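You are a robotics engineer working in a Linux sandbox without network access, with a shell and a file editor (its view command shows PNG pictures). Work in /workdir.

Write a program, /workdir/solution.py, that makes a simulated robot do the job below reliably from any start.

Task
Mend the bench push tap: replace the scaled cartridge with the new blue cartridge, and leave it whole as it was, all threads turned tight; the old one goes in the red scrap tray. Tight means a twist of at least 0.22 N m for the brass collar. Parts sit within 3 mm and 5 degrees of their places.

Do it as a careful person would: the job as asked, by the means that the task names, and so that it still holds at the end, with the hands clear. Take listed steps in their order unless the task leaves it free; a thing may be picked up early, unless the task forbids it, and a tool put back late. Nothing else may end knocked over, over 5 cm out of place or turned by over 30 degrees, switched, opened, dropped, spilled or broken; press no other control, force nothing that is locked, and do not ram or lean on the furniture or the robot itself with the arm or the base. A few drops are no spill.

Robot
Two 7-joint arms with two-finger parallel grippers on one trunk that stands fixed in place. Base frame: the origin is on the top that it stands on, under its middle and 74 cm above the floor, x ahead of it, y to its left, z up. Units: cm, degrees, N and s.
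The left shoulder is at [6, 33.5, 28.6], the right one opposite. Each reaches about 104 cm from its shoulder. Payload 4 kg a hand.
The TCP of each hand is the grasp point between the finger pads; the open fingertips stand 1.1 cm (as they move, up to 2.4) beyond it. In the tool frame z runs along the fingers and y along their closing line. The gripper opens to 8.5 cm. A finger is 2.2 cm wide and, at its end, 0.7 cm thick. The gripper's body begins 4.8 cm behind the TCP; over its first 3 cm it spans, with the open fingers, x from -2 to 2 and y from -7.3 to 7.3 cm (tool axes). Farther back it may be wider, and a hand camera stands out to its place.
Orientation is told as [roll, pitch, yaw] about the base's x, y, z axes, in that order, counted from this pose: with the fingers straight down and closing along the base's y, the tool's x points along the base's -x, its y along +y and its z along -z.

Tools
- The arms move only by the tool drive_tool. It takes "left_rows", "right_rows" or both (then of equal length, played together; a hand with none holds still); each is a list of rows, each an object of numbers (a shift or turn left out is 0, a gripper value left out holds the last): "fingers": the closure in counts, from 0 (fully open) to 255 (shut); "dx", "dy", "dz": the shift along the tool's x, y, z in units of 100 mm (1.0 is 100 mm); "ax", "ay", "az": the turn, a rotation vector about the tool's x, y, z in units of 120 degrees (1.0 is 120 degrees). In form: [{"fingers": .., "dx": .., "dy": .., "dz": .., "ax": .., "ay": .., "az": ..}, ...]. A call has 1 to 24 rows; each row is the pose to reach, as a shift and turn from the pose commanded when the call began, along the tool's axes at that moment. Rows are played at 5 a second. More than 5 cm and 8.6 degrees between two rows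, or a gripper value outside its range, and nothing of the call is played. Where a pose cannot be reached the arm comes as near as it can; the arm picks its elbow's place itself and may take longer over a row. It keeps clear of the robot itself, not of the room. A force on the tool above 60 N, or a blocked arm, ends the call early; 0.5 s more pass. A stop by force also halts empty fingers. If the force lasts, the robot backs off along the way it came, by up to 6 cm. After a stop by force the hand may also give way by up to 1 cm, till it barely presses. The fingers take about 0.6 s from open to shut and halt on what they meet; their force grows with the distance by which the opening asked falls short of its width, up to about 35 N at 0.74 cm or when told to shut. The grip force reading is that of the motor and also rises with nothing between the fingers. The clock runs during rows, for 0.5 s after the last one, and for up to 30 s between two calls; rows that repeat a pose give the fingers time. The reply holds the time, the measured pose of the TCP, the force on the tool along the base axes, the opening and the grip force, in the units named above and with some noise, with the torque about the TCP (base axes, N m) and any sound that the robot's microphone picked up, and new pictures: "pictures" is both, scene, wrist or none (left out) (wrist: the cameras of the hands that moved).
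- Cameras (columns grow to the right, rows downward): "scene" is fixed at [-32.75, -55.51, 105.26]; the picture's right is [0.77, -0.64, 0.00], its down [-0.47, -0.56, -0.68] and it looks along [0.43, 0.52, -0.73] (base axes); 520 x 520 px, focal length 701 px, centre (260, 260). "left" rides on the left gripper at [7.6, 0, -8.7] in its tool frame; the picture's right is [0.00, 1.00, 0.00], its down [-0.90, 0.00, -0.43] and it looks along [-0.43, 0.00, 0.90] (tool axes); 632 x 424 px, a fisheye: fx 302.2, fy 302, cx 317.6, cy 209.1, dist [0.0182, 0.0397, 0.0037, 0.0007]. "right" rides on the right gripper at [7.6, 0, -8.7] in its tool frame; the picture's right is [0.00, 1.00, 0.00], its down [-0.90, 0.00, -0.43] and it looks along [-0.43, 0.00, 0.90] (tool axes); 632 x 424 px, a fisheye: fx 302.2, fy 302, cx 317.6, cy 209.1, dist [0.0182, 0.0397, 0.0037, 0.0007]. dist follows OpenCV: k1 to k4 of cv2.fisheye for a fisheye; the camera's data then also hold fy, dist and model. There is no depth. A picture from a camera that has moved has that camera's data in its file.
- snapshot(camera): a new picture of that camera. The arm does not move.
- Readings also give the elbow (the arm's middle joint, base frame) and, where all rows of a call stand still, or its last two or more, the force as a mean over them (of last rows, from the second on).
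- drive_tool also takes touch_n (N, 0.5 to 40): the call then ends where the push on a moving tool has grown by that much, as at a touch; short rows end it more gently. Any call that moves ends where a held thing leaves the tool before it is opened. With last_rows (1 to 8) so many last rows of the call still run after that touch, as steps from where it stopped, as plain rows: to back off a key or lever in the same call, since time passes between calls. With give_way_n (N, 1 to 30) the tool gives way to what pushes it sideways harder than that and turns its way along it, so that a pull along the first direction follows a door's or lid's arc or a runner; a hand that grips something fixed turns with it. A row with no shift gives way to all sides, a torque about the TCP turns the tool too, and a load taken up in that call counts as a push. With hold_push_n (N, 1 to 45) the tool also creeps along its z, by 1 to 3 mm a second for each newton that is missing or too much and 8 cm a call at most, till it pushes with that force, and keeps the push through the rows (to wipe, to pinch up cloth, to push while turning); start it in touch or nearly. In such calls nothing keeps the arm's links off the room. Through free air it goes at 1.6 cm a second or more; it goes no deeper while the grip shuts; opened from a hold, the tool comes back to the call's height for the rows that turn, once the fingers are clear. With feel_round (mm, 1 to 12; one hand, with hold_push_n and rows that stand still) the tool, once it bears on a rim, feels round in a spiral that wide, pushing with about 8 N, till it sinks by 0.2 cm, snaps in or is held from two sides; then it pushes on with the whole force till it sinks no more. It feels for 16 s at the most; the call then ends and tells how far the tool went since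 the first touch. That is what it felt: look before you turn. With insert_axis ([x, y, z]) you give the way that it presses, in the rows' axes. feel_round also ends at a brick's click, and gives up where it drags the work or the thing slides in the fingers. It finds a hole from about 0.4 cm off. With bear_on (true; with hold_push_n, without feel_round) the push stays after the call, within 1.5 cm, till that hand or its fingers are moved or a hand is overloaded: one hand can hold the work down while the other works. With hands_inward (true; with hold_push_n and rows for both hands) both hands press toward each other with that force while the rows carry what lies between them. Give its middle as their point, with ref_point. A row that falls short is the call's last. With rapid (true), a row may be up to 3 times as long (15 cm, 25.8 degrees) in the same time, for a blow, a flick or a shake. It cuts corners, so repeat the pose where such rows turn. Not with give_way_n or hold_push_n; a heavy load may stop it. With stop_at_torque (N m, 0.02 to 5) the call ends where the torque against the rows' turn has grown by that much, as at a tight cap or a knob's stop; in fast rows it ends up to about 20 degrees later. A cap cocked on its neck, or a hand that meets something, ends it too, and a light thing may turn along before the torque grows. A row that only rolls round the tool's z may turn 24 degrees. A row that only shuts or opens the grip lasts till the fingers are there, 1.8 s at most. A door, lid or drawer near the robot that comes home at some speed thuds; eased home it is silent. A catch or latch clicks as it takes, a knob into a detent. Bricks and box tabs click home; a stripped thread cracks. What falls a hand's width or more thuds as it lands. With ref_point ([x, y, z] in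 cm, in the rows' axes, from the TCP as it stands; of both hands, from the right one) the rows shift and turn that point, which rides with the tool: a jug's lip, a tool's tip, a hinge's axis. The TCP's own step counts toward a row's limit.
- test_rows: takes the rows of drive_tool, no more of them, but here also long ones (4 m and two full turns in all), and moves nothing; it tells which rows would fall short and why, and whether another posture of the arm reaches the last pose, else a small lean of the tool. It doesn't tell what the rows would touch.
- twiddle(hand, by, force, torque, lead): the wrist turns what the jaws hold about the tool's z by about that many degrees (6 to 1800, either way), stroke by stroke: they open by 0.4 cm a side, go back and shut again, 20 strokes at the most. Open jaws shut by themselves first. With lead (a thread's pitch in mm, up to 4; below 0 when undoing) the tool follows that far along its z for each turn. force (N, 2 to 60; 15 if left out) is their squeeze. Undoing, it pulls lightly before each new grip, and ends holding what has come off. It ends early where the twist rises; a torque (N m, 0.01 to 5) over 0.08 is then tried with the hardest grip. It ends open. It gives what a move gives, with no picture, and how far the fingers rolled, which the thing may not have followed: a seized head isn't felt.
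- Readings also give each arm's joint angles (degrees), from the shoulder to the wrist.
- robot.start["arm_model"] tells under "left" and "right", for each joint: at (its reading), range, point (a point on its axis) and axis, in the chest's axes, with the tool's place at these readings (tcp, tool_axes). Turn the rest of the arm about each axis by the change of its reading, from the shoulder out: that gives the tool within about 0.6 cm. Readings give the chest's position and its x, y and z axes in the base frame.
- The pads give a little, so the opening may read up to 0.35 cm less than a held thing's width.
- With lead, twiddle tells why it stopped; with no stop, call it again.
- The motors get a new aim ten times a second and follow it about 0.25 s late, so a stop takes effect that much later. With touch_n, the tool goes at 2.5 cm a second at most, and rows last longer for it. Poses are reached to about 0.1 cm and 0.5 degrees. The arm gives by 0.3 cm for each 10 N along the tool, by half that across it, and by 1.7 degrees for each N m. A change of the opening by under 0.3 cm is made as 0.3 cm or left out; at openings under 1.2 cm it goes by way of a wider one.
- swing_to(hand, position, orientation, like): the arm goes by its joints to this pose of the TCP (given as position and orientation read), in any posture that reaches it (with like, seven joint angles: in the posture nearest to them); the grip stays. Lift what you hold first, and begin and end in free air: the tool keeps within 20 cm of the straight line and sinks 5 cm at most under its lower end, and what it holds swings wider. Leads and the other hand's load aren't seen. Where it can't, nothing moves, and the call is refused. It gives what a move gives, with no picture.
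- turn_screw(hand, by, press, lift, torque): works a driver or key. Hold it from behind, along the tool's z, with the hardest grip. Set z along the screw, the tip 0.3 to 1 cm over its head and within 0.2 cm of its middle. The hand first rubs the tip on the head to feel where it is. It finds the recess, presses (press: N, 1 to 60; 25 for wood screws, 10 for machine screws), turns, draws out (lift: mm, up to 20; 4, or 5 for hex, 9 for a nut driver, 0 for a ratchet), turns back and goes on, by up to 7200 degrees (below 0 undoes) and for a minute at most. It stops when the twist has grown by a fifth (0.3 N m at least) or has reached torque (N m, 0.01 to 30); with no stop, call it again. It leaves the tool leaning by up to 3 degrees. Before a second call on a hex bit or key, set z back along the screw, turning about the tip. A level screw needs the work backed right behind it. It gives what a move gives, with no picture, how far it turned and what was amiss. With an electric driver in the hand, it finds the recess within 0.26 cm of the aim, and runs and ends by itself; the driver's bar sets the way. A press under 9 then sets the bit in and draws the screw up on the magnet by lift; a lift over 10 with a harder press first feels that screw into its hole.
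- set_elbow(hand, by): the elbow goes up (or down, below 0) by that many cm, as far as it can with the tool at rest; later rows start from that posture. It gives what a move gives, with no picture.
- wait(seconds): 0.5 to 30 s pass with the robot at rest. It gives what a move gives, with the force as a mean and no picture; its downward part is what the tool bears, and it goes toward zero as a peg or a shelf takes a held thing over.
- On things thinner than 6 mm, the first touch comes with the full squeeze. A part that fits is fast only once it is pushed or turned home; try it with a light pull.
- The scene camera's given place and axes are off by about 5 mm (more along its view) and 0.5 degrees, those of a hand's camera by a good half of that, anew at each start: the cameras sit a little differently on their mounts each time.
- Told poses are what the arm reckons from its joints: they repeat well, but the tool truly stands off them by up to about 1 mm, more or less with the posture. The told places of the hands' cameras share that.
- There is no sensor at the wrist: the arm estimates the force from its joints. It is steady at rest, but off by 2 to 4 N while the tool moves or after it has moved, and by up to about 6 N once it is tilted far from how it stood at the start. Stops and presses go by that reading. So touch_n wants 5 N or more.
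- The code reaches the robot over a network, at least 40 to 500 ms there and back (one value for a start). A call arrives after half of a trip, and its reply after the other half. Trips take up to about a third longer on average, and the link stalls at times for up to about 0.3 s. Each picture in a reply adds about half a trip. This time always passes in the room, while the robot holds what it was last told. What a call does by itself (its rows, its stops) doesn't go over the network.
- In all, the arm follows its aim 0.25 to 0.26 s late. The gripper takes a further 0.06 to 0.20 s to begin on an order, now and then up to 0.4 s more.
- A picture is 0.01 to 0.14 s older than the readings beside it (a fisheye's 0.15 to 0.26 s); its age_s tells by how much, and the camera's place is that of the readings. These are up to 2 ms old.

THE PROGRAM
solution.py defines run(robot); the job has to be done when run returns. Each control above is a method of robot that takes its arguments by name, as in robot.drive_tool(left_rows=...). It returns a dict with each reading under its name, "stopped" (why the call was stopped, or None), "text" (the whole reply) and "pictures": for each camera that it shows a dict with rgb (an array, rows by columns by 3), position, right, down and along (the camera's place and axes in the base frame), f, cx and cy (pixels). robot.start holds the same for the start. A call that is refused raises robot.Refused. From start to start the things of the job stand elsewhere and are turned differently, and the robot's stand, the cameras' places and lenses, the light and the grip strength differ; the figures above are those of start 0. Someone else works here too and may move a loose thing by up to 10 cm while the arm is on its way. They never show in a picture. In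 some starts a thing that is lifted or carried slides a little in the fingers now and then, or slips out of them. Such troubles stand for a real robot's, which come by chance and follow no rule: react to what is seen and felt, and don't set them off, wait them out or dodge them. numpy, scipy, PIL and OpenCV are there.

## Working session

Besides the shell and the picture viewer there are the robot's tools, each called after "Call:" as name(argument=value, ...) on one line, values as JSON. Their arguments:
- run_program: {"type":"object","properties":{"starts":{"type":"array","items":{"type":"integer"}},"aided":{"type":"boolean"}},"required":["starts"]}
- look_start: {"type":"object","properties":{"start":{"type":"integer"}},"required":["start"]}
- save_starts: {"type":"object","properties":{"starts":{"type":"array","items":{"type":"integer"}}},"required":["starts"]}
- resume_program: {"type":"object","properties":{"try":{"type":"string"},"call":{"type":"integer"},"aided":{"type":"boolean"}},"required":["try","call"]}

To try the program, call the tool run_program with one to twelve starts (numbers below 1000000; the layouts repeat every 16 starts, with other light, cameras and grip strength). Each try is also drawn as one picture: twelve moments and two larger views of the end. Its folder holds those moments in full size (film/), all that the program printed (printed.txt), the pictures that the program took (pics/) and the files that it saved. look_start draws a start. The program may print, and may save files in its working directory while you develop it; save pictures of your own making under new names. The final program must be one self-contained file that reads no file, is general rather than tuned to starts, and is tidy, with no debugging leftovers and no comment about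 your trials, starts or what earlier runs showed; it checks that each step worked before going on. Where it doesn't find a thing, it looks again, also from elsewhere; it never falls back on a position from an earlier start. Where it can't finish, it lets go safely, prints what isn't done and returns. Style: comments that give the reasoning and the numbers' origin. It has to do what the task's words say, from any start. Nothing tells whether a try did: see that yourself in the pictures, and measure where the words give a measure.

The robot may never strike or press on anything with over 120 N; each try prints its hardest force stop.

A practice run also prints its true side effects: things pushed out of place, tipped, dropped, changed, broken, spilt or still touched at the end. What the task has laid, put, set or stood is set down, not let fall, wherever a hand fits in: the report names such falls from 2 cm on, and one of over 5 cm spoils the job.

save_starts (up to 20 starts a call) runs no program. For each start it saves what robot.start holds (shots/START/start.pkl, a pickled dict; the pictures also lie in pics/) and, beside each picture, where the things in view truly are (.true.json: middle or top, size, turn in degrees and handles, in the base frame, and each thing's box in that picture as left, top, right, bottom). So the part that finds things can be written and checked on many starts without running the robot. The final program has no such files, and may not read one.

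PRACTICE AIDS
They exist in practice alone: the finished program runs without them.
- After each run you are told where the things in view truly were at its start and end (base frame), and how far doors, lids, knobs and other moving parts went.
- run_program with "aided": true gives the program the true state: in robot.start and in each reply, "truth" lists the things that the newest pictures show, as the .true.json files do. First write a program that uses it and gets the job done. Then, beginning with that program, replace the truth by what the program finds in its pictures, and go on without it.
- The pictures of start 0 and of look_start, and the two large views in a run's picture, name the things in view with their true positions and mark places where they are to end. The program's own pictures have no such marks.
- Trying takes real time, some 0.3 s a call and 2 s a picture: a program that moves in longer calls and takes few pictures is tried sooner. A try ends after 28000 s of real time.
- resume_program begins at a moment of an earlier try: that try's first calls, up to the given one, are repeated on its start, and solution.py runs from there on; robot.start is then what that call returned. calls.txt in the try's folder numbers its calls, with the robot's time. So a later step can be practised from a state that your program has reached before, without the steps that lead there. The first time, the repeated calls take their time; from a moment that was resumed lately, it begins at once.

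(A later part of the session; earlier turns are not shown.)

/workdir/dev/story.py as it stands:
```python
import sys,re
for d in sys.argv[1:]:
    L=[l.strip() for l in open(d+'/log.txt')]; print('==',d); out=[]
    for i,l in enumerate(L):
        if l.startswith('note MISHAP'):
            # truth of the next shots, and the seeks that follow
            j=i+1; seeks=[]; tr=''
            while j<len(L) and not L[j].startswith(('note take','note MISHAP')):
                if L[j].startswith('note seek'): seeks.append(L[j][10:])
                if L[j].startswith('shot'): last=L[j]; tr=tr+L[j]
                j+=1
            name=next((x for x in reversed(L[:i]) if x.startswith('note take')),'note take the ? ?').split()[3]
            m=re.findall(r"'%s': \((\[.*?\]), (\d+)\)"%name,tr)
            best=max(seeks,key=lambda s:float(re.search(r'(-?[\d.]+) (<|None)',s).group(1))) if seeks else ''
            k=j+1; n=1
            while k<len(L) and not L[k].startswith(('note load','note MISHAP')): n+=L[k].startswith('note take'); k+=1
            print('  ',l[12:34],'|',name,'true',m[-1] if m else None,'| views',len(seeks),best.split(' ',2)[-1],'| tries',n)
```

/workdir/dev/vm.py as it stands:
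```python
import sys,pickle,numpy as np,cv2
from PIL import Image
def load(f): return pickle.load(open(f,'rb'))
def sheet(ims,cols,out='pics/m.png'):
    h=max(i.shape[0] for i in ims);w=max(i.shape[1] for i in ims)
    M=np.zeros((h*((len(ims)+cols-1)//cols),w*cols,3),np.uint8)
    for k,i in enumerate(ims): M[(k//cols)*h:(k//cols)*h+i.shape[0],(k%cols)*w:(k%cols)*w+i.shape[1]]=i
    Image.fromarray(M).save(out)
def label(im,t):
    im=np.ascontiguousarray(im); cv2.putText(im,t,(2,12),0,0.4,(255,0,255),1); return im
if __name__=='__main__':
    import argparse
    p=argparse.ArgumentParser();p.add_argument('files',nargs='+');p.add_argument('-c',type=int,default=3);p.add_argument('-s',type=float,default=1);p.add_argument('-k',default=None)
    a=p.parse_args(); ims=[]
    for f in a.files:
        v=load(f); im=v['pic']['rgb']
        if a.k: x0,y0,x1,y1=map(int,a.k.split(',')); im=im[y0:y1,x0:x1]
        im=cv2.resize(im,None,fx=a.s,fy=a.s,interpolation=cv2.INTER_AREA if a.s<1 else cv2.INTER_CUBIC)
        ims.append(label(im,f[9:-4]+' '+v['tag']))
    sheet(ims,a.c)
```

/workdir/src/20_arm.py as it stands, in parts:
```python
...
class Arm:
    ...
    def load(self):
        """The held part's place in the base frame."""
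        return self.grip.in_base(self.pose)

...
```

Call:
run_program(starts=[32,33,34,35,36,37,38,39,40,41,42,43], aided=true)

```text
start 32: the program ran to its end; ended at 1058 s after 538 calls; force stops 0; side effects: pt cap on the floor; picture: runs/024_start32/film.png
truly, at the start (base frame, cm): blue cartridge middle [13.8, -15.9, 3.2], turned -1.0 degrees; chrome push cap middle [19.0, -1.0, 12.1], turned -90.0 degrees; scrap top [15.0, 19.0, 0.4], turned -87.0 degrees; push tap leaflet middle [35.1, -3.4, 13.3], turned -96.0 degrees; red scrap tray middle [15.0, 19.0, 1.6], turned -87.0 degrees
truly, at the end (base frame, cm): blue cartridge middle [19.0, -1.0, 10.6], turned 18.0 degrees; brass collar middle [19.0, -1.0, 10.7], turned -89.0 degrees; scaled cartridge middle [15.3, 17.9, 3.6], turned -77.0 degrees; scrap top [15.0, 19.0, 0.4], turned -87.0 degrees; dispenser tank body middle [18.5, -51.0, 7.6], turned -90.0 degrees; dispenser leaflet middle [38.9, -66.0, 13.3], turned -90.0 degrees
The blue cartridge: injected drop.
The brass collar: injected drop.
The chrome cap: injected drop.
Stopped: the chrome cap was not found. Not done: press the chrome cap on.

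start 33: the program ran to its end; ended at 414 s after 245 calls; force stops 0; side effects: none; picture: runs/024_start33/film.png
truly, at the start (base frame, cm): blue cartridge middle [15.6, -22.9, 3.2], turned 138.0 degrees; chrome push cap middle [19.0, -1.0, 12.1], turned -90.0 degrees; scrap top [15.0, 19.0, 0.4], turned -87.0 degrees; push tap leaflet middle [36.4, -3.0, 13.3], turned -82.0 degrees; tank hood middle [18.5, -40.5, 1.7], turned -86.0 degrees; dispenser tank body middle [18.5, -51.0, 7.6], turned -90.0 degrees
truly, at the end (base frame, cm): blue cartridge middle [13.9, -18.1, 1.5], turned -170.0 degrees; brass collar middle [9.0, -14.1, 1.1], turned -72.0 degrees; chrome push cap middle [19.0, -14.1, 2.6], turned -95.0 degrees; scaled cartridge middle [14.9, 17.9, 3.6], turned -70.0 degrees; scrap top [15.0, 19.0, 0.4], turned -87.0 degrees; dispenser tank body middle [18.5, -51.0, 7.6], turned -90.0 degrees; dispenser leaflet middle [38.9, -66.0, 13.3], turned -90.0 degrees
The scaled cartridge: injected drop.
The blue cartridge: injected drop.
Stopped: there is no way to take the blue cartridge. Not done: fit the blue cartridge; screw the brass collar tight; press the chrome cap on.

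start 34: the program ran to its end; ended at 52 s after 33 calls; force stops 0; side effects: none; picture: runs/024_start34/film.png
truly, at the start (base frame, cm): blue cartridge middle [7.8, 3.8, 3.2], turned -44.0 degrees; chrome push cap middle [19.0, -1.0, 12.1], turned -90.0 degrees; scrap top [15.0, 19.0, 0.4], turned -87.0 degrees; push tap leaflet middle [36.0, -4.8, 13.3], turned -86.0 degrees
truly, at the end (base frame, cm): blue cartridge middle [7.8, 3.8, 3.2], turned -44.0 degrees; chrome push cap middle [19.0, -1.0, 12.1], turned -90.0 degrees; scrap top [15.0, 19.0, 0.4], turned -87.0 degrees; dispenser tank body middle [18.5, -51.0, 7.6], turned -90.0 degrees; dispenser leaflet middle [38.9, -66.0, 13.3], turned -90.0 degrees
Stopped: the arm did not arrive (out of reach). Not done: take the chrome cap off; unscrew the brass collar; put the scaled cartridge in the tray; fit the blue cartridge; screw the brass collar tight; press the chrome cap on.

start 35: the program ran to its end; ended at 202 s after 112 calls; force stops 0; side effects: none; picture: runs/024_start35/film.png
truly, at the start (base frame, cm): blue cartridge middle [9.4, -8.1, 3.2], turned -117.0 degrees; chrome push cap middle [19.0, -1.0, 12.1], turned -90.0 degrees; scrap top [15.0, 19.0, 0.4], turned -87.0 degrees; push tap leaflet middle [37.5, -10.5, 13.3], turned -85.0 degrees; red scrap tray middle [15.0, 19.0, 1.6], turned -87.0 degrees
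truly, at the end (base frame, cm): blue cartridge middle [9.4, -8.1, 3.2], turned -117.0 degrees; brass collar middle [19.0, -1.0, 10.7], turned -90.0 degrees; chrome push cap middle [18.8, -3.1, 13.0], turned -90.0 degrees; scaled cartridge middle [19.0, -1.1, 10.6], turned -90.0 degrees; scrap top [15.0, 19.0, 0.4], turned -87.0 degrees; dispenser tank body middle [18.5, -51.0, 7.6], turned -90.0 degrees; dispenser leaflet middle [38.9, -66.0, 13.3], turned -90.0 degrees
The chrome cap: injected drop.
Stopped: there is no way to take the chrome cap. Not done: take the chrome cap off; unscrew the brass collar; put the scaled cartridge in the tray; fit the blue cartridge; screw the brass collar tight; press the chrome cap on.

start 36: the program ran to its end; ended at 859 s after 487 calls; force stops 0; side effects: none; picture: runs/024_start36/film.png
truly, at the start (base frame, cm): blue cartridge middle [8.7, -16.7, 3.2], turned -111.0 degrees; chrome push cap middle [19.0, -1.0, 12.1], turned -90.0 degrees; scrap top [15.0, 19.0, 0.4], turned -87.0 degrees; push tap leaflet middle [36.5, 2.7, 13.3], turned -85.0 degrees; red scrap tray middle [15.0, 19.0, 1.6], turned -87.0 degrees
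truly, at the end (base frame, cm): chrome push cap middle [19.0, -1.0, 12.1], turned -88.0 degrees; scaled cartridge middle [15.3, 17.8, 3.6], turned -77.0 degrees; scrap top [15.0, 19.0, 0.4], turned -87.0 degrees; dispenser tank body middle [18.5, -51.0, 7.6], turned -90.0 degrees; dispenser leaflet middle [38.9, -66.0, 13.3], turned -90.0 degrees
The chrome cap: injected drop.
The brass collar: injected drop.
The blue cartridge: injected drop.
The blue cartridge: the arm did not arrive (out of reach).
The chrome cap: injected drop.
The tap is mended.

start 37: the program ran to its end; ended at 670 s after 459 calls; force stops 0; side effects: none; picture: runs/024_start37/film.png
truly, at the start (base frame, cm): blue cartridge middle [9.1, -9.0, 3.2], turned -17.0 degrees; chrome push cap middle [19.0, -1.0, 12.1], turned -90.0 degrees; scrap top [15.0, 19.0, 0.4], turned -87.0 degrees; push tap leaflet middle [35.0, -7.0, 13.3], turned -96.0 degrees; red scrap tray middle [15.0, 19.0, 1.6], turned -87.0 degrees
truly, at the end (base frame, cm): chrome push cap middle [19.0, -1.0, 12.1], turned -105.0 degrees; scaled cartridge middle [14.9, 18.0, 3.6], turned -77.0 degrees; scrap top [15.0, 19.0, 0.4], turned -87.0 degrees; dispenser tank body middle [18.5, -51.0, 7.6], turned -90.0 degrees; dispenser leaflet middle [38.9, -66.0, 13.3], turned -90.0 degrees
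The blue cartridge: injected drop.
The blue cartridge: injected drop.
The brass collar: injected drop.
The tap is mended.

start 38: the program ran to its end; ended at 738 s after 502 calls; force stops 0; side effects: none; picture: runs/024_start38/film.png
truly, at the start (base frame, cm): blue cartridge middle [7.9, -6.6, 3.2], turned 40.0 degrees; chrome push cap middle [19.0, -1.0, 12.1], turned -90.0 degrees; scrap top [15.0, 19.0, 0.4], turned -87.0 degrees; push tap leaflet middle [38.7, -10.5, 13.3], turned -87.0 degrees
truly, at the end (base frame, cm): chrome push cap middle [19.0, -1.0, 12.1], turned -90.0 degrees; scaled cartridge middle [14.9, 18.0, 3.6], turned -78.0 degrees; scrap top [15.0, 19.0, 0.4], turned -87.0 degrees; dispenser tank body middle [18.5, -51.0, 7.6], turned -90.0 degrees; dispenser leaflet middle [38.9, -66.0, 13.3], turned -90.0 degrees
The blue cartridge: injected drop.
The blue cartridge: injected drop.
The brass collar: injected drop.
The brass collar: injected drop.
The brass collar: it does not sit where it should.
The tap is mended.

start 39: the program ran to its end; ended at 272 s after 136 calls; force stops 0; side effects: none; picture: runs/024_start39/film.png
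truly, at the start (base frame, cm): blue cartridge middle [5.7, -14.3, 3.2], turned -110.0 degrees; chrome push cap middle [19.0, -1.0, 12.1], turned -90.0 degrees; scrap top [15.0, 19.0, 0.4], turned -87.0 degrees; push tap leaflet middle [39.7, -8.3, 13.3], turned -90.0 degrees
truly, at the end (base frame, cm): blue cartridge middle [5.7, -14.3, 3.2], turned -110.0 degrees; brass collar middle [19.0, -1.0, 10.7], turned -90.0 degrees; chrome push cap middle [27.7, -23.3, 2.6], turned 93.0 degrees; scaled cartridge middle [19.0, -1.0, 10.6], turned -90.0 degrees; scrap top [15.0, 19.0, 0.4], turned -87.0 degrees; dispenser tank body middle [18.5, -51.0, 7.6], turned -90.0 degrees; dispenser leaflet middle [38.9, -66.0, 13.3], turned -90.0 degrees
The chrome cap: injected drop.
The chrome cap: injected drop.
Stopped: there is no way to take the chrome cap. Not done: take the chrome cap off; unscrew the brass collar; put the scaled cartridge in the tray; fit the blue cartridge; screw the brass collar tight; press the chrome cap on.

start 40: the program ran to its end; ended at 626 s after 409 calls; force stops 0; side effects: none; picture: runs/024_start40/film.png
truly, at the start (base frame, cm): blue cartridge middle [9.0, -21.2, 3.2], turned 67.0 degrees; chrome push cap middle [19.0, -1.0, 12.1], turned -90.0 degrees; scrap top [15.0, 19.0, 0.4], turned -87.0 degrees; push tap leaflet middle [34.7, -9.3, 13.3], turned -91.0 degrees
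truly, at the end (base frame, cm): chrome push cap middle [19.0, -1.0, 12.1], turned -91.0 degrees; scaled cartridge middle [14.9, 18.1, 3.6], turned -78.0 degrees; scrap top [15.0, 19.0, 0.4], turned -87.0 degrees; dispenser tank body middle [18.5, -51.0, 7.6], turned -90.0 degrees; dispenser leaflet middle [38.9, -66.0, 13.3], turned -90.0 degrees
The chrome cap: injected drop.
The chrome cap: injected drop.
The brass collar: injected drop.
The tap is mended.

start 41: the program ran to its end; ended at 712 s after 489 calls; force stops 0; side effects: none; picture: runs/024_start41/film.png
truly, at the start (base frame, cm): blue cartridge middle [22.5, -22.9, 3.2], turned 146.0 degrees; chrome push cap middle [19.0, -1.0, 12.1], turned -90.0 degrees; scrap top [15.0, 19.0, 0.4], turned -87.0 degrees; push tap leaflet middle [38.0, -10.3, 13.3], turned -91.0 degrees; red scrap tray middle [15.0, 19.0, 1.6], turned -87.0 degrees
truly, at the end (base frame, cm): chrome push cap middle [19.0, -1.0, 12.1], turned -30.0 degrees; scaled cartridge middle [15.1, 18.0, 3.6], turned -74.0 degrees; scrap top [15.0, 19.0, 0.4], turned -87.0 degrees; dispenser tank body middle [18.5, -51.0, 7.6], turned -90.0 degrees; dispenser leaflet middle [38.9, -66.0, 13.3], turned -90.0 degrees
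The chrome cap: injected drop.
The brass collar: injected drop.
The brass collar: injected drop.
The scaled cartridge: injected drop.
The tap is mended.

start 42: the program ran to its end; ended at 995 s after 612 calls; force stops 0; side effects: none; picture: runs/024_start42/film.png
truly, at the start (base frame, cm): blue cartridge middle [25.4, -3.8, 3.2], turned 9.0 degrees; chrome push cap middle [19.0, -1.0, 12.1], turned -90.0 degrees; scrap top [15.0, 19.0, 0.4], turned -87.0 degrees; push tap leaflet middle [39.1, 3.3, 13.3], turned -92.0 degrees; red scrap tray middle [15.0, 19.0, 1.6], turned -87.0 degrees
truly, at the end (base frame, cm): blue cartridge middle [19.0, -0.9, 10.6], turned -40.0 degrees; brass collar middle [19.0, -1.0, 10.7], turned -55.0 degrees; chrome push cap middle [13.7, -12.8, 2.4], turned 131.0 degrees; scaled cartridge middle [15.0, 18.0, 3.6], turned -63.0 degrees; scrap top [15.0, 19.0, 0.4], turned -87.0 degrees; dispenser tank body middle [18.5, -51.0, 7.6], turned -90.0 degrees; dispenser leaflet middle [38.9, -66.0, 13.3], turned -90.0 degrees
The brass collar: injected drop.
The chrome cap: injected drop.
Stopped: there is no way to set the chrome cap down. Not done: press the chrome cap on.

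start 43: the program ran to its end; ended at 1109 s after 552 calls; force stops 0; side effects: none; picture: runs/024_start43/film.png
truly, at the start (base frame, cm): blue cartridge middle [18.9, 8.4, 3.2], turned 79.0 degrees; chrome push cap middle [19.0, -1.0, 12.1], turned -90.0 degrees; scrap top [15.0, 19.0, 0.4], turned -87.0 degrees; push tap leaflet middle [35.7, 3.3, 13.3], turned -85.0 degrees; red scrap tray middle [15.0, 19.0, 1.6], turned -87.0 degrees
truly, at the end (base frame, cm): blue cartridge middle [19.0, -1.0, 10.6], turned -175.0 degrees; brass collar middle [19.0, -1.0, 10.7], turned -56.0 degrees; chrome push cap middle [24.0, -9.1, 2.7], turned -122.0 degrees; scaled cartridge middle [15.0, 18.0, 3.6], turned -78.0 degrees; scrap top [15.0, 19.0, 0.4], turned -87.0 degrees; dispenser tank body middle [18.5, -51.0, 7.6], turned -90.0 degrees; dispenser leaflet middle [38.9, -66.0, 13.3], turned -90.0 degrees
The blue cartridge: injected drop.
The blue cartridge: injected drop.
The chrome cap: injected drop.
The chrome cap: it does not sit where it should.
Stopped: there is no way to take the chrome cap. Not done: press the chrome cap on.
```

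```bash
cd /workdir; python dev/story.py runs/024_start*; tail -12 runs/024_start34/log.txt | cut -c1-330; grep -B6 -A2 "did not arrive" runs/024_start36/log.txt | cut -c1-330
```

```text
== runs/024_start32
   injected drop | blue true ('[13.8, -15.8, 3.2]', '0') | views 1 0.52 <[13.95, -15.79, 0.0] t0 b0> | tries 1
   injected drop | brass true ('[18.9, -17.2, 1.1]', '0') | views 1 0.6 <[19.0, -17.2, 0.0] t0 b0> | tries 1
   injected drop | chrome true ('[-31.7, -37.9, -71.4]', '180') | views 7 0.27 <[23.01, -20.1, 0.0] t0 b0> | tries 6
== runs/024_start33
   injected drop | scaled true ('[19.0, -1.0, 10.6]', '0') | views 1 0.63 <[18.94, -0.92, 7.17] t1 b45> | tries 1
   injected drop | blue true ('[13.9, -18.1, 1.5]', '84') | views 1 0.64 <[15.07, -21.08, 1.22] t84 b110> | tries 1
== runs/024_start34
== runs/024_start35
   injected drop | chrome true ('[18.8, -3.1, 13.0]', '43') | views 7 0.29 <[23.29, -3.16, 2.9] t90 b-125> | tries 1
== runs/024_start36
   injected drop | chrome true ('[17.4, -13.4, 2.6]', '0') | views 1 0.8 <[17.64, -13.35, 0.0] t0 b0> | tries 1
   injected drop | brass true ('[29.3, -25.7, 1.1]', '0') | views 1 0.43 <[29.57, -25.82, 0.0] t0 b0> | tries 1
   injected drop | blue true ('[6.9, -13.0, 1.5]', '84') | views 1 0.61 <[8.53, -15.69, 1.22] t84 b117> | tries 1
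   the arm did not arrive | blue true ('[8.0, -10.0, 3.2]', '0') | views 1 0.41 <[8.19, -10.03, 0.0] t0 b0> | tries 1
   injected drop | chrome true ('[17.8, -12.9, 2.6]', '0') | views 1 0.83 <[18.04, -12.86, 0.0] t0 b0> | tries 1
== runs/024_start37
   injected drop | blue true ('[9.0, -9.2, 3.2]', '0') | views 2 0.54 <[9.04, -9.52, 0.0] t0 b0> | tries 1
   injected drop | blue true ('[19.0, -1.0, 10.6]', '0') | views 1 0.54 <[19.02, -1.09, 7.2] t2 b0> | tries 1
   injected drop | brass true ('[7.3, -18.1, 1.1]', '0') | views 1 0.52 <[7.38, -18.28, 0.0] t0 b0> | tries 2
== runs/024_start38
   injected drop | blue true ('[7.9, -6.5, 3.2]', '0') | views 2 0.56 <[7.73, -6.45, 0.0] t0 b0> | tries 1
   injected drop | blue true ('[7.9, -6.6, 3.2]', '0') | views 2 0.56 <[7.71, -6.53, 0.0] t0 b0> | tries 1
   injected drop | brass true ('[8.6, -23.5, 1.1]', '0') | views 1 0.57 <[8.48, -23.48, 0.0] t0 b0> | tries 1
   injected drop | brass true ('[8.7, -23.5, 1.1]', '0') | views 1 0.54 <[8.57, -23.56, 0.0] t0 b0> | tries 1
   it does not sit where  | brass true ('[19.0, -1.0, 11.1]', '0') | views 1 0.6 <[18.99, -0.94, 10.49] t6 b-173> | tries 2
== runs/024_start39
   injected drop | chrome true ('[19.0, -1.0, 12.2]', '0') | views 1 0.47 <[19.04, -1.1, 9.73] t1 b180> | tries 1
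   injected drop | chrome true ('[27.7, -23.3, 2.6]', '180') | views 7 0.26 <[27.78, -23.48, 0.0] t0 b0> | tries 1
== runs/024_start40
   injected drop | chrome true ('[19.0, -1.0, 12.2]', '0') | views 2 0.63 <[18.92, -1.01, 9.47] t2 b76> | tries 1
   injected drop | chrome true ('[19.0, -1.0, 12.2]', '0') | views 2 0.64 <[18.92, -1.01, 9.5] t2 b76> | tries 1
   injected drop | brass true ('[12.6, -7.8, 1.1]', '0') | views 1 0.62 <[12.72, -7.63, 0.0] t0 b0> | tries 1
== runs/024_start41
   injected drop | chrome true ('[19.0, -1.0, 12.2]', '0') | views 1 0.44 <[19.16, -0.97, 10.2] t5 b165> | tries 1
   injected drop | brass true ('[17.1, -9.0, 1.1]', '180') | views 1 0.42 <[17.1, -9.05, 2.1] t180 b0> | tries 1
   injected drop | brass true ('[16.4, -10.5, 1.1]', '180') | views 1 0.42 <[16.41, -10.57, 2.1] t180 b0> | tries 3
   injected drop | scaled true ('[19.0, -1.0, 10.6]', '0') | views 1 0.58 <[18.95, -1.07, 7.4] t1 b180> | tries 1
== runs/024_start42
   injected drop | brass true ('[8.6, -12.1, 1.1]', '0') | views 1 0.56 <[8.8, -12.11, 0.0] t0 b0> | tries 1
   injected drop | chrome true ('[7.2, -16.5, 2.4]', '90') | views 1 0.44 <[5.92, -18.48, 2.4] t90 b53> | tries 1
== runs/024_start43
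   injected drop | blue true ('[19.0, 8.3, 3.2]', '0') | views 1 0.54 <[19.15, 8.27, 0.0] t0 b0> | tries 1
   injected drop | blue true ('[19.3, 8.8, 1.5]', '84') | views 1 0.66 <[19.36, 5.54, 1.22] t84 b88> | tries 1
   injected drop | chrome true ('[9.0, -13.0, 2.6]', '180') | views 1 0.43 <[8.95, -13.04, 0.0] t0 b0> | tries 1
   it does not sit where  | chrome true ('[24.0, -9.1, 2.7]', '171') | views 7 0.26 <[26.86, -15.39, 0.0] t0 b0> | tries 2
  30.9 r play  [25.0, -6.31, 19.62] [0.0, -0.1, -81.8] F [-0.2, 2.5, -0.2] Tz -0.16 w 8.52 g 0.1 j7 39.2 ez 69.8  
   shot 6 survey {'blue': ([7.8, 3.8, 3.2], 0), 'chrome': ([19.0, -1.0, 12.1], 0)}
  36.0 r play  [19.15, -1.07, 17.63] [-0.1, 0.0, 3.2] F [-0.1, 1.4, 1.3] Tz 0.0 w 8.52 g 0.1 j7 102.4 ez 68.7  
   shot 7 survey {'blue': ([7.8, 3.8, 3.2], 0), 'chrome': ([19.0, -1.0, 12.1], 0)}
  39.3 r play  [25.49, -5.72, 19.59] [-0.1, 0.0, 3.1] F [-1.0, 1.5, 1.3] Tz -0.08 w 8.52 g 0.1 j7 118.5 ez 69.39  
   shot 8 survey {'blue': ([7.8, 3.8, 3.2], 0), 'chrome': ([19.0, -1.0, 12.1], 0)}
  43.3 r play  [19.2, -1.04, 29.59] [-0.1, 0.0, 3.1] F [1.2, 0.9, 1.1] Tz 0.14 w 8.52 g 0.0 j7 109.1 ez 70.2  
   shot 9 survey {'blue': ([7.8, 3.8, 3.2], 0), 'chrome': ([19.0, -1.0, 12.1], 0)}
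   note calibrated [-0.09, -0.18, -0.12, -0.25, 0.05, -0.06] <[19.04, -1.12, 0.0] t90 b180> <[26.62, -5.62, 0.0] t90 b4>
  49.5 r play  [32.05, -51.93, 45.07] [0.2, -0.2, -116.0] F [0.7, 0.5, 0.2] Tz -0.09 w 8.52 g 0.1 j7 100.8 ez 70.7  
  50.8 l play  [36.68, 47.81, 41.7] [-0.1, -0.3, 78.5] F [0.5, 0.0, -0.3] Tz 0.13 w 8.52 g 0.0 j7 -175.6 ez 58.5  ['left hand out of reach, approached as far as the arm can: row 3 (row 3: joint 6, 7 at its end (1 is at the shoulder); short by 2.6 cm and 4.0 degrees)']
  52.0 l play  [36.45, 47.97, 41.69] [-0.3, -0.6, 79.3] F [1.5, -1.4, -0.6] Tz 0.01 w 8.52 g 0.1 j7 -175.9 ez 58.4  ['left hand out of reach, approached as far as the arm can: row 3 (row 3: joint 6, 7 at its end (1 is at the shoulder); short by 1.2 cm and 7.0 degrees)']
 559.6 l play  [7.51, -10.31, 14.1] [0.4, 48.6, 212.9] F [-2.8, -0.8, -1.6] Tz 0.05 w 3.83 g 0.0 j7 -156.5 ez 53.2  
   shot 59 let_go {'blue': ([8.0, -10.0, 3.2], 0), 'brass': ([22.1, -23.1, 1.1], 0), 'chrome': ([18.9, -14.1, 2.6], 0), 'scaled': ([15.3, 17.8, 3.6], 0)}
   note still blue cartridge 0.74 <[8.08, -10.09, 0.0] t0 b0>
   note take the blue cartridge left [8.08, -10.09, 6.33] [0.0, 0.0, 92.57]
 566.2 l fingers 3.8 [7.51, -10.31, 14.1] [0.4, 48.7, 212.9] F [-2.8, -1.0, -1.8] Tz 0.07 w 3.83 g 0.1 j7 -156.6 ez 53.2  
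 569.9 l play  [7.75, -10.21, 24.13] [0.0, 29.5, 165.7] F [-1.8, -1.1, -0.8] Tz 0.12 w 3.83 g 0.1 j7 -120.2 ez 67.1  ["left hand out of reach, approached as far as the arm can: row 13 (row 13: the arm would meet the robot's body; short by 0.1 cm and 10.0 degrees)"]
   note MISHAP the arm did not arrive (out of reach)
 570.9 l fingers 3.8 [7.74, -10.23, 24.12] [0.0, 29.5, 165.8] F [-2.0, -1.1, -0.7] Tz 0.11 w 3.83 g 0.0 j7 -120.2 ez 67.1  
 577.4 l play  [19.37, -0.44, 29.98] [0.1, 1.1, 5.1] F [0.0, 0.0, -1.5] Tz 0.18 w 3.83 g 0.0 j7 97.5 ez 69.72  
```

```bash
cd /workdir; head -4 runs/024_start34/log.txt | cut -c1-420; cat runs/024_start34/calls.txt | head -8; for d in runs/02[024]_start*; do head -1 $d/log.txt | grep -o "j7 [-0-9.]*" | tr '\n' ' '; done
```

```text
   3.5 l play  [37.07, 48.01, 41.82] [-0.2, -0.3, 77.6] F [0.8, -0.2, -1.3] Tz -0.02 w 8.52 g 0.0 j7 -175.4 ez 58.5  ['left hand out of reach, approached as far as the arm can: row 13 (row 13: joint 6, 7 at its end (1 is at the shoulder); short by 1.4 cm and 7.0 degree']
   7.2 r play  [20.03, -0.04, 29.95] [-0.2, -0.1, 2.6] F [1.2, 1.3, 1.1] Tz -0.09 w 8.52 g 0.1 j7 112.7 ez 70.19  
   shot 1 seek {'blue': ([7.8, 3.8, 3.2], 0), 'chrome': ([19.0, -1.0, 12.1], 0)}
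   note seek tap 0.78 <[19.23, -1.02, 0.0] t90 b180>
1 3.5 s drive_tool
2 3.6 s test_rows
3 7.2 s drive_tool
4 8.4 s wait
5 8.5 s snapshot
6 10.8 s wait
7 10.9 s snapshot
8 12.4 s drive_tool
j7 101.1 j7 101.8 j7 101.7 j7 77.7 j7 100.9 j7 100.3 j7 101.7 j7 101.6 j7 101.5 j7 101.5 j7 99.7 j7 101.6 j7 101.4 j7 100.3 j7 100.8 j7 100.8 j7 101.5 j7 101.5 j7 101.1 j7 101.5 j7 -175.4 j7 101.2 j7 101.4 j7 101.3 j7 102.1 j7 99.9 j7 101.6 j7 101.4 j7 100.7 j7 101.6 
```

Call:
save_starts(starts=[34,50,66,82,98,114,130,146,162,178,51,52,53,54,55,56,57,58,59,60])

```text
shots/34: start.pkl, pics/000_scene.true.json, pics/000_right.true.json, pics/000_left.true.json
shots/50: start.pkl, pics/000_scene.true.json, pics/000_right.true.json, pics/000_left.true.json
shots/66: start.pkl, pics/000_scene.true.json, pics/000_right.true.json, pics/000_left.true.json
shots/82: start.pkl, pics/000_scene.true.json, pics/000_right.true.json, pics/000_left.true.json
shots/98: start.pkl, pics/000_scene.true.json, pics/000_right.true.json, pics/000_left.true.json
shots/114: start.pkl, pics/000_scene.true.json, pics/000_right.true.json, pics/000_left.true.json
shots/130: start.pkl, pics/000_scene.true.json, pics/000_right.true.json, pics/000_left.true.json
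shots/146: start.pkl, pics/000_scene.true.json, pics/000_right.true.json, pics/000_left.true.json
shots/162: start.pkl, pics/000_scene.true.json, pics/000_right.true.json, pics/000_left.true.json
shots/178: start.pkl, pics/000_scene.true.json, pics/000_right.true.json, pics/000_left.true.json
shots/51: start.pkl, pics/000_scene.true.json, pics/000_right.true.json, pics/000_left.true.json
shots/52: start.pkl, pics/000_scene.true.json, pics/000_right.true.json, pics/000_left.true.json
shots/53: start.pkl, pics/000_scene.true.json, pics/000_right.true.json, pics/000_left.true.json
shots/54: start.pkl, pics/000_scene.true.json, pics/000_right.true.json, pics/000_left.true.json
shots/55: start.pkl, pics/000_scene.true.json, pics/000_right.true.json, pics/000_left.true.json
shots/56: start.pkl, pics/000_scene.true.json, pics/000_right.true.json, pics/000_left.true.json
shots/57: start.pkl, pics/000_scene.true.json, pics/000_right.true.json, pics/000_left.true.json
shots/58: start.pkl, pics/000_scene.true.json, pics/000_right.true.json, pics/000_left.true.json
shots/59: start.pkl, pics/000_scene.true.json, pics/000_right.true.json, pics/000_left.true.json
shots/60: start.pkl, pics/000_scene.true.json, pics/000_right.true.json, pics/000_left.true.json
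```

```bash
cd /workdir; python - <<'E'
import pickle,glob
for f in sorted(glob.glob('shots/*/start.pkl'),key=lambda f:int(f.split('/')[1])):
    s=pickle.load(open(f,'rb'))
    print(f.split('/')[1], *[(s[h+'_position'],round(s[h+'_orientation'][2]),[round(x) for x in s[h+'_joint angles']]) for h in('left','right')])
s=pickle.load(open('shots/34/start.pkl','rb')); print(s['arm_model']['left']['range'],s['arm_model']['left']['at'])
E
```

```text
0 ([42.21, 18.17, 33.21], 0, [-5, 14, -35, 88, 8, 80, 149]) ([43.69, -14.24, 32.23], 0, [0, 19, -37, 85, 12, 80, 143])
1 ([36.45, 9.29, 39.84], 0, [37, 10, -1, 79, 0, 91, 142]) ([39.54, -23.54, 37.2], 0, [-44, 26, -91, 88, 26, 92, 134])
2 ([44.32, 31.45, 32.68], 0, [-37, 16, -52, 90, 13, 80, 164]) ([36.69, -8.32, 38.19], 0, [35, 11, -5, 80, 1, 89, 140])
3 ([32.11, 19.6, 38.54], 0, [24, -3, -3, 95, 0, 88, 153]) ([36.36, -9.62, 39.22], 0, [34, 10, -5, 80, 1, 90, 142])
4 ([35.07, 13.4, 41.09], 0, [14, 6, -22, 82, 2, 93, 144]) ([40.43, -21.95, 36.24], 0, [-39, 26, -87, 88, 26, 91, 133])
5 ([47.57, 26.24, 33.51], 0, [-24, 21, -48, 82, 16, 83, 156]) ([42.92, -16.52, 33.64], 0, [-12, 19, -50, 85, 14, 82, 142])
6 ([39.81, 23.04, 36.4], 0, [-10, 7, -31, 89, 4, 84, 160]) ([43.82, -13.99, 33.29], 0, [0, 19, -38, 82, 12, 82, 142])
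7 ([43.03, 16.26, 36.64], 0, [0, 16, -33, 80, 8, 87, 147]) ([43.99, -13.28, 32.62], 0, [0, 21, -40, 82, 13, 82, 140])
8 ([34.33, 15.59, 39.64], 0, [13, 3, -20, 87, 1, 90, 147]) ([42.09, -18.58, 38.33], 0, [-16, 16, -51, 80, 12, 90, 146])
9 ([36.2, 10.09, 35.12], 0, [18, 10, -23, 88, 4, 83, 139]) ([46.41, -28.3, 33.13], 0, [-41, 33, -81, 85, 33, 89, 141])
10 ([34.53, 14.91, 39.99], 0, [11, 4, -23, 86, 2, 91, 146]) ([34.75, -14.36, 39.35], 0, [11, 5, -24, 86, 2, 90, 145])
11 ([37.04, 27.25, 39.07], 0, [4, 0, -6, 91, 0, 89, 170]) ([45.19, -8.52, 33.08], 0, [20, 22, -18, 76, 7, 83, 142])
12 ([33.62, 16.86, 41.97], 0, [16, 1, -15, 85, 0, 94, 150]) ([35.32, -13.06, 41.94], 0, [31, 6, -4, 80, 0, 94, 146])
13 ([34.82, 14.15, 39.65], 0, [11, 5, -25, 85, 2, 90, 145]) ([44.01, -13.45, 34.07], 0, [-1, 20, -41, 80, 13, 84, 141])
14 ([41.49, 35.2, 32.96], 0, [116, -41, 74, 97, 39, 95, 137]) ([36.88, -7.48, 40.02], 0, [39, 12, -1, 76, 0, 92, 140])
15 ([42.08, 18.73, 32.77], 0, [-9, 14, -39, 90, 9, 79, 149]) ([44.12, -12.82, 33.97], 0, [5, 20, -33, 80, 10, 84, 142])
34 ([47.77, 39.61, 35.49], 0, [11, 16, 28, 81, -7, 85, -164]) ([36.48, -9.14, 42.19], 0, [36, 10, -2, 74, 0, 96, 142])
50 ([42.28, 34.14, 32.28], 0, [115, -24, 94, 97, 24, 82, 156]) ([37.08, -6.48, 41.45], 0, [39, 13, -1, 72, 0, 95, 139])
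51 ([42.82, 16.7, 33.5], 0, [-11, 18, -48, 86, 14, 82, 143]) ([44.39, -12.32, 32.45], 0, [3, 22, -38, 81, 13, 82, 139])
52 ([35.06, 13.67, 41.87], 0, [14, 6, -23, 80, 2, 94, 144]) ([43.15, -15.88, 34.97], 0, [-8, 18, -46, 82, 13, 85, 142])
53 ([41.55, 19.65, 37.79], 0, [-12, 13, -42, 82, 8, 88, 151]) ([44.12, -13.05, 32.92], 0, [2, 20, -37, 82, 12, 82, 141])
54 ([33.62, 16.83, 36.45], 0, [22, 1, -8, 95, 0, 84, 150]) ([35.22, -13.21, 39.78], 0, [11, 6, -26, 84, 3, 90, 143])
55 ([34.7, 14.58, 38.62], 0, [8, 5, -26, 88, 2, 88, 145]) ([41.59, -19.62, 33.73], 0, [-25, 18, -61, 89, 16, 82, 143])
56 ([36.19, 10.37, 42.78], 0, [37, 9, 0, 75, 0, 96, 143]) ([40.49, -21.86, 33.31], 0, [-36, 19, -72, 92, 19, 82, 142])
57 ([36.64, 8.74, 40.13], 0, [32, 11, -9, 77, 2, 92, 140]) ([42.58, -17.32, 37.37], 0, [-10, 16, -45, 80, 11, 88, 146])
58 ([41.62, 19.51, 32.4], 0, [-2, 12, -28, 91, 6, 78, 153]) ([43.63, -14.5, 35.44], 0, [0, 18, -38, 80, 11, 86, 143])
59 ([36.99, 27.27, 38.7], 0, [8, 0, -2, 92, 0, 88, 170]) ([36.19, -10.29, 42.0], 0, [33, 9, -5, 76, 1, 95, 142])
60 ([34.56, 14.88, 41.69], 0, [12, 4, -22, 82, 2, 94, 146]) ([41.8, -19.13, 32.89], 0, [-24, 20, -62, 90, 17, 81, 141])
66 ([44.75, 30.83, 33.22], 0, [-128, -45, -74, 88, -44, 102, -132]) ([45.27, -7.95, 37.82], 0, [22, 22, -18, 67, 7, 92, 142])
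82 ([38.44, 25.29, 36.18], 0, [0, 3, -14, 93, 1, 84, 166]) ([37.21, -5.49, 41.77], 0, [42, 14, 1, 70, 0, 96, 139])
98 ([39.9, 22.85, 39.21], 0, [-41, 19, -79, 84, 19, 92, 143]) ([45.68, -5.06, 36.56], 0, [26, 25, -16, 65, 7, 91, 140])
114 ([41.97, 34.5, 36.74], 0, [112, -20, 94, 90, 20, 88, 161]) ([36.37, -9.52, 37.26], 0, [24, 10, -17, 83, 3, 87, 139])
130 ([32.82, 18.39, 38.29], 0, [28, -1, 0, 94, 0, 87, 152]) ([36.06, -10.72, 40.22], 0, [33, 8, -4, 80, 1, 92, 143])
146 ([32.41, 19.18, 38.35], 0, [35, -2, 7, 95, 0, 88, 152]) ([36.84, -7.62, 40.22], 0, [39, 12, 0, 76, 0, 92, 141])
162 ([37.54, 26.54, 35.18], 0, [119, -29, 74, 98, 27, 90, 134]) ([36.85, -7.6, 41.01], 0, [38, 12, -2, 74, 0, 94, 140])
178 ([43.24, 32.92, 37.77], 0, [-53, 32, -93, 83, 32, 97, 145]) ([45.6, -6.02, 37.8], 0, [25, 24, -16, 64, 7, 93, 141])
[[-175.0, 175.0], [-126.0, 126.0], [-175.0, 175.0], [2.0, 145.0], [-175.0, 175.0], [-117.0, 117.0], [-175.0, 175.0]] [11.23, 15.6, 28.04, 80.76, -7.29, 85.38, -163.49]
```

```bash
cd /workdir; cat > solution.py <<'E'
import numpy as np
def run(robot):
    for side,sg in (("left",1),("right",-1)):
        z=robot.start[side+'_position'][2]
        n=int((45-z)/3)+1
        r=robot.drive_tool(**{side+'_rows':[{'dz':-(45-z)/10*(k+1)/n} for k in range(n)]})
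        t0=r['clock']; j0=np.round(r[side+'_joint angles']).tolist()
        try:
            r=robot.swing_to(hand=side,position=[32,52*sg,45],orientation=[0,0,sg*115.4],like=[-35,0,0,80,0,100,100])
        except robot.Refused as e:
            print(side,'refused',e); continue
        print(side,j0,'->',np.round(r[side+'_joint angles']).tolist(),r[side+'_position'],r[side+'_orientation'],round(r['clock']-t0,1),r['stopped'])
E
```

```text
(no output)
```

Call:
run_program(starts=[34,66,14,50,178], aided=true)

```text
start 34: the program ran to its end; ended at 20 s after 4 calls; force stops 0; side effects: none; picture: runs/026_start34/film.png
truly, at the start (base frame, cm): blue cartridge middle [7.8, 3.8, 3.2], turned -44.0 degrees; chrome push cap middle [19.0, -1.0, 12.1], turned -90.0 degrees; scrap top [15.0, 19.0, 0.4], turned -87.0 degrees; push tap leaflet middle [36.0, -4.8, 13.3], turned -86.0 degrees
truly, at the end (base frame, cm): blue cartridge middle [7.8, 3.8, 3.2], turned -44.0 degrees; chrome push cap middle [19.0, -1.0, 12.1], turned -90.0 degrees; scrap top [15.0, 19.0, 0.4], turned -87.0 degrees; dispenser tank body middle [18.5, -51.0, 7.6], turned -90.0 degrees; dispenser leaflet middle [38.9, -66.0, 13.3], turned -90.0 degrees
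left [10.0, 16.0, 29.0, 62.0, -8.0, 103.0, -164.0] -> [-25.0, 1.0, 12.0, 79.0, -0.0, 100.0, 101.0] [32.01, 51.99, 45.01] [-0.1, 0.1, 115.5] 14.1 None
right [36.0, 11.0, -2.0, 68.0, 0.0, 101.0, 142.0] -> [-24.0, 1.0, 13.0, 79.0, -1.0, 100.0, 102.0] [31.97, -52.0, 44.99] [0.0, 0.3, -115.3] 4.0 None

start 66: the program ran to its end; ended at 19 s after 4 calls; force stops 0; side effects: none; picture: runs/026_start66/film.png
truly, at the start (base frame, cm): blue cartridge middle [7.8, 3.8, 3.2], turned -44.0 degrees; chrome push cap middle [19.0, -1.0, 12.1], turned -90.0 degrees; scrap top [15.0, 19.0, 0.4], turned -87.0 degrees; push tap leaflet middle [36.0, -4.8, 13.3], turned -86.0 degrees
truly, at the end (base frame, cm): blue cartridge middle [7.8, 3.8, 3.2], turned -44.0 degrees; chrome push cap middle [19.0, -1.0, 12.1], turned -90.0 degrees; scrap top [15.0, 19.0, 0.4], turned -87.0 degrees; dispenser tank body middle [18.5, -51.0, 7.6], turned -90.0 degrees; dispenser leaflet middle [38.9, -66.0, 13.3], turned -90.0 degrees
left [-132.0, -34.0, -80.0, 67.0, -37.0, 115.0, -144.0] -> [-35.0, 2.0, 1.0, 79.0, 0.0, 100.0, 101.0] [32.0, 51.98, 44.96] [0.1, 0.0, 115.6] 13.1 None
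right [23.0, 24.0, -18.0, 51.0, 7.0, 106.0, 143.0] -> [-27.0, 2.0, 10.0, 79.0, -0.0, 100.0, 102.0] [32.0, -52.03, 45.03] [-0.2, 0.2, -115.3] 3.4 None

start 14: the program ran to its end; ended at 15 s after 4 calls; force stops 0; side effects: none; picture: runs/026_start14/film.png
truly, at the start (base frame, cm): blue cartridge middle [24.6, 11.3, 3.2], turned -124.0 degrees; chrome push cap middle [19.0, -1.0, 12.1], turned -90.0 degrees; scrap top [15.0, 19.0, 0.4], turned -87.0 degrees; push tap leaflet middle [39.6, -1.1, 13.3], turned -90.0 degrees; red scrap tray middle [15.0, 19.0, 1.6], turned -87.0 degrees
truly, at the end (base frame, cm): blue cartridge middle [24.6, 11.3, 3.2], turned -124.0 degrees; chrome push cap middle [19.0, -1.0, 12.1], turned -90.0 degrees; scrap top [15.0, 19.0, 0.4], turned -87.0 degrees; dispenser tank body middle [18.5, -51.0, 7.6], turned -90.0 degrees; dispenser leaflet middle [38.9, -66.0, 13.3], turned -90.0 degrees
left [120.0, -34.0, 72.0, 75.0, 35.0, 112.0, 144.0] -> [-19.0, 1.0, 18.0, 79.0, -0.0, 100.0, 102.0] [32.02, 51.99, 44.99] [0.2, -0.1, 115.3] 7.8 None
right [39.0, 13.0, -1.0, 66.0, 0.0, 102.0, 140.0] -> [-28.0, 2.0, 9.0, 79.0, -0.0, 100.0, 101.0] [32.02, -52.03, 44.99] [-0.1, 0.2, -115.6] 4.2 None

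start 50: the program ran to its end; ended at 14 s after 4 calls; force stops 0; side effects: none; picture: runs/026_start50/film.png
truly, at the start (base frame, cm): blue cartridge middle [7.8, 3.8, 3.2], turned -44.0 degrees; chrome push cap middle [19.0, -1.0, 12.1], turned -90.0 degrees; scrap top [15.0, 19.0, 0.4], turned -87.0 degrees; push tap leaflet middle [36.0, -4.8, 13.3], turned -86.0 degrees; red scrap tray middle [15.0, 19.0, 1.6], turned -87.0 degrees
truly, at the end (base frame, cm): blue cartridge middle [7.8, 3.8, 3.2], turned -44.0 degrees; chrome push cap middle [19.0, -1.0, 12.1], turned -90.0 degrees; scrap top [15.0, 19.0, 0.4], turned -87.0 degrees; dispenser tank body middle [18.5, -51.0, 7.6], turned -90.0 degrees; dispenser leaflet middle [38.9, -66.0, 13.3], turned -90.0 degrees
left [118.0, -22.0, 90.0, 74.0, 23.0, 105.0, 158.0] -> [-13.0, 1.0, 24.0, 80.0, -0.0, 99.0, 102.0] [31.99, 51.97, 45.01] [-0.2, -0.1, 115.2] 7.5 None
right [39.0, 14.0, -2.0, 64.0, 0.0, 102.0, 139.0] -> [-26.0, 2.0, 11.0, 79.0, -1.0, 100.0, 102.0] [31.98, -52.04, 44.98] [-0.1, 0.3, -115.2] 4.1 None

start 178: the program ran to its end; ended at 12 s after 4 calls; force stops 0; side effects: none; picture: runs/026_start178/film.png
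truly, at the start (base frame, cm): blue cartridge middle [7.8, 3.8, 3.2], turned -44.0 degrees; chrome push cap middle [19.0, -1.0, 12.1], turned -90.0 degrees; scrap top [15.0, 19.0, 0.4], turned -87.0 degrees; push tap leaflet middle [36.0, -4.8, 13.3], turned -86.0 degrees
truly, at the end (base frame, cm): blue cartridge middle [7.8, 3.8, 3.2], turned -44.0 degrees; chrome push cap middle [19.0, -1.0, 12.1], turned -90.0 degrees; scrap top [15.0, 19.0, 0.4], turned -87.0 degrees; dispenser tank body middle [18.5, -51.0, 7.6], turned -90.0 degrees; dispenser leaflet middle [38.9, -66.0, 13.3], turned -90.0 degrees
left [-49.0, 30.0, -92.0, 69.0, 31.0, 109.0, 148.0] -> [-44.0, 2.0, -8.0, 78.0, 0.0, 100.0, 101.0] [31.97, 52.05, 45.03] [0.0, -0.1, 115.3] 5.2 None
right [26.0, 26.0, -17.0, 48.0, 7.0, 107.0, 141.0] -> [-30.0, 2.0, 7.0, 79.0, -0.0, 100.0, 101.0] [31.96, -52.05, 44.98] [-0.1, 0.2, -115.5] 3.7 None
```

```bash
cd /workdir; last(){ ls runs/024_start$1/v*.pkl | tail -$2 | head -1; }; grep -n "shot\|note" runs/024_start43/log.txt | grep -A8 "INJECT chrome" | cut -c1-90; python dev/vm.py $(last 35 7) $(last 35 4) $(last 39 6) $(last 43 7) $(last 33 1) $(last 42 1) -c 2; grep "note" runs/024_start42/log.txt | tail -22 | cut -c9-120
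```

```text
439:   note INJECT chrome cap [16.64, -4.36, 19.88]
441:   note MISHAP injected drop
444:   shot 75 seek {'blue': ([19.0, -1.0, 10.6], 0), 'brass': ([19.0, -1.0, 10.7], 0), 'c
445:   note seek chrome cap 0.43 <[8.95, -13.04, 0.0] t0 b0>
446:   note take the chrome cap left [8.95, -13.04, 3.55] [0.0, 0.0, 33.11]
449:   shot 76 grasp {'blue': ([19.0, -1.0, 10.6], 0), 'brass': ([19.0, -1.0, 10.7], 0), '
450:   note still chrome cap 0.36 <[9.17, -12.86, 0.0] t0 b0>
451:   note tray shows 0.36
455:   shot 77 grasp {'blue': ([19.0, -1.0, 10.6], 0), 'brass': ([19.0, -1.0, 10.7], 0), '
still chrome cap 0.51 <[15.6, -13.9, 2.4] t90 b28>
load 0.58 <[2.39, -0.0, 1.24] t92 b180> <[15.63, -13.87, 9.71] t88 b29>
set the chrome cap down left [14.91, -14.08, 3.57] [0.0, 1.68, 40.89]
load 0.67 <[2.43, 0.0, 1.26] t91 b-180> <[13.0, -15.69, 9.82] t91 b41>
tray shows 0.45
load 0.64 <[2.39, 0.0, 1.25] t91 b-180> <[13.14, -15.67, 2.27] t89 b41>
still chrome cap 0.56 <[13.15, -15.96, 2.4] t90 b41>
take the chrome cap left [15.9, -13.57, 3.25] [0.0, -40.0, 221.05]
still chrome cap 0.33 <[13.07, -15.92, 2.4] t90 b41>
tray shows 0.0
still chrome cap 0.2 <[13.27, -16.4, 2.4] t90 b46>
take the chrome cap left [15.05, -14.59, 3.5] [0.0, 0.0, 45.51]
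still chrome cap 0.6 <[13.15, -15.96, 2.4] t90 b41>
take the chrome cap left [15.9, -13.57, 3.25] [0.0, -40.0, 221.05]
still chrome cap 0.33 <[13.12, -15.93, 2.4] t90 b41>
still chrome cap 0.2 <[14.75, -16.98, 2.4] t90 b62>
take the chrome cap left [15.93, -14.72, 3.5] [0.0, 0.0, 62.48]
still chrome cap 0.56 <[13.15, -15.96, 2.4] t90 b41>
take the chrome cap left [15.9, -13.57, 3.25] [0.0, -40.0, 221.05]
still chrome cap 0.33 <[13.12, -15.93, 2.4] t90 b41>
still chrome cap 0.19 <[12.79, -15.89, 2.4] t90 b37>
load 0.37 <[-2.55, -0.0, 3.07] t129 b-0> <[12.89, -16.08, 10.04] t91 b41>
```

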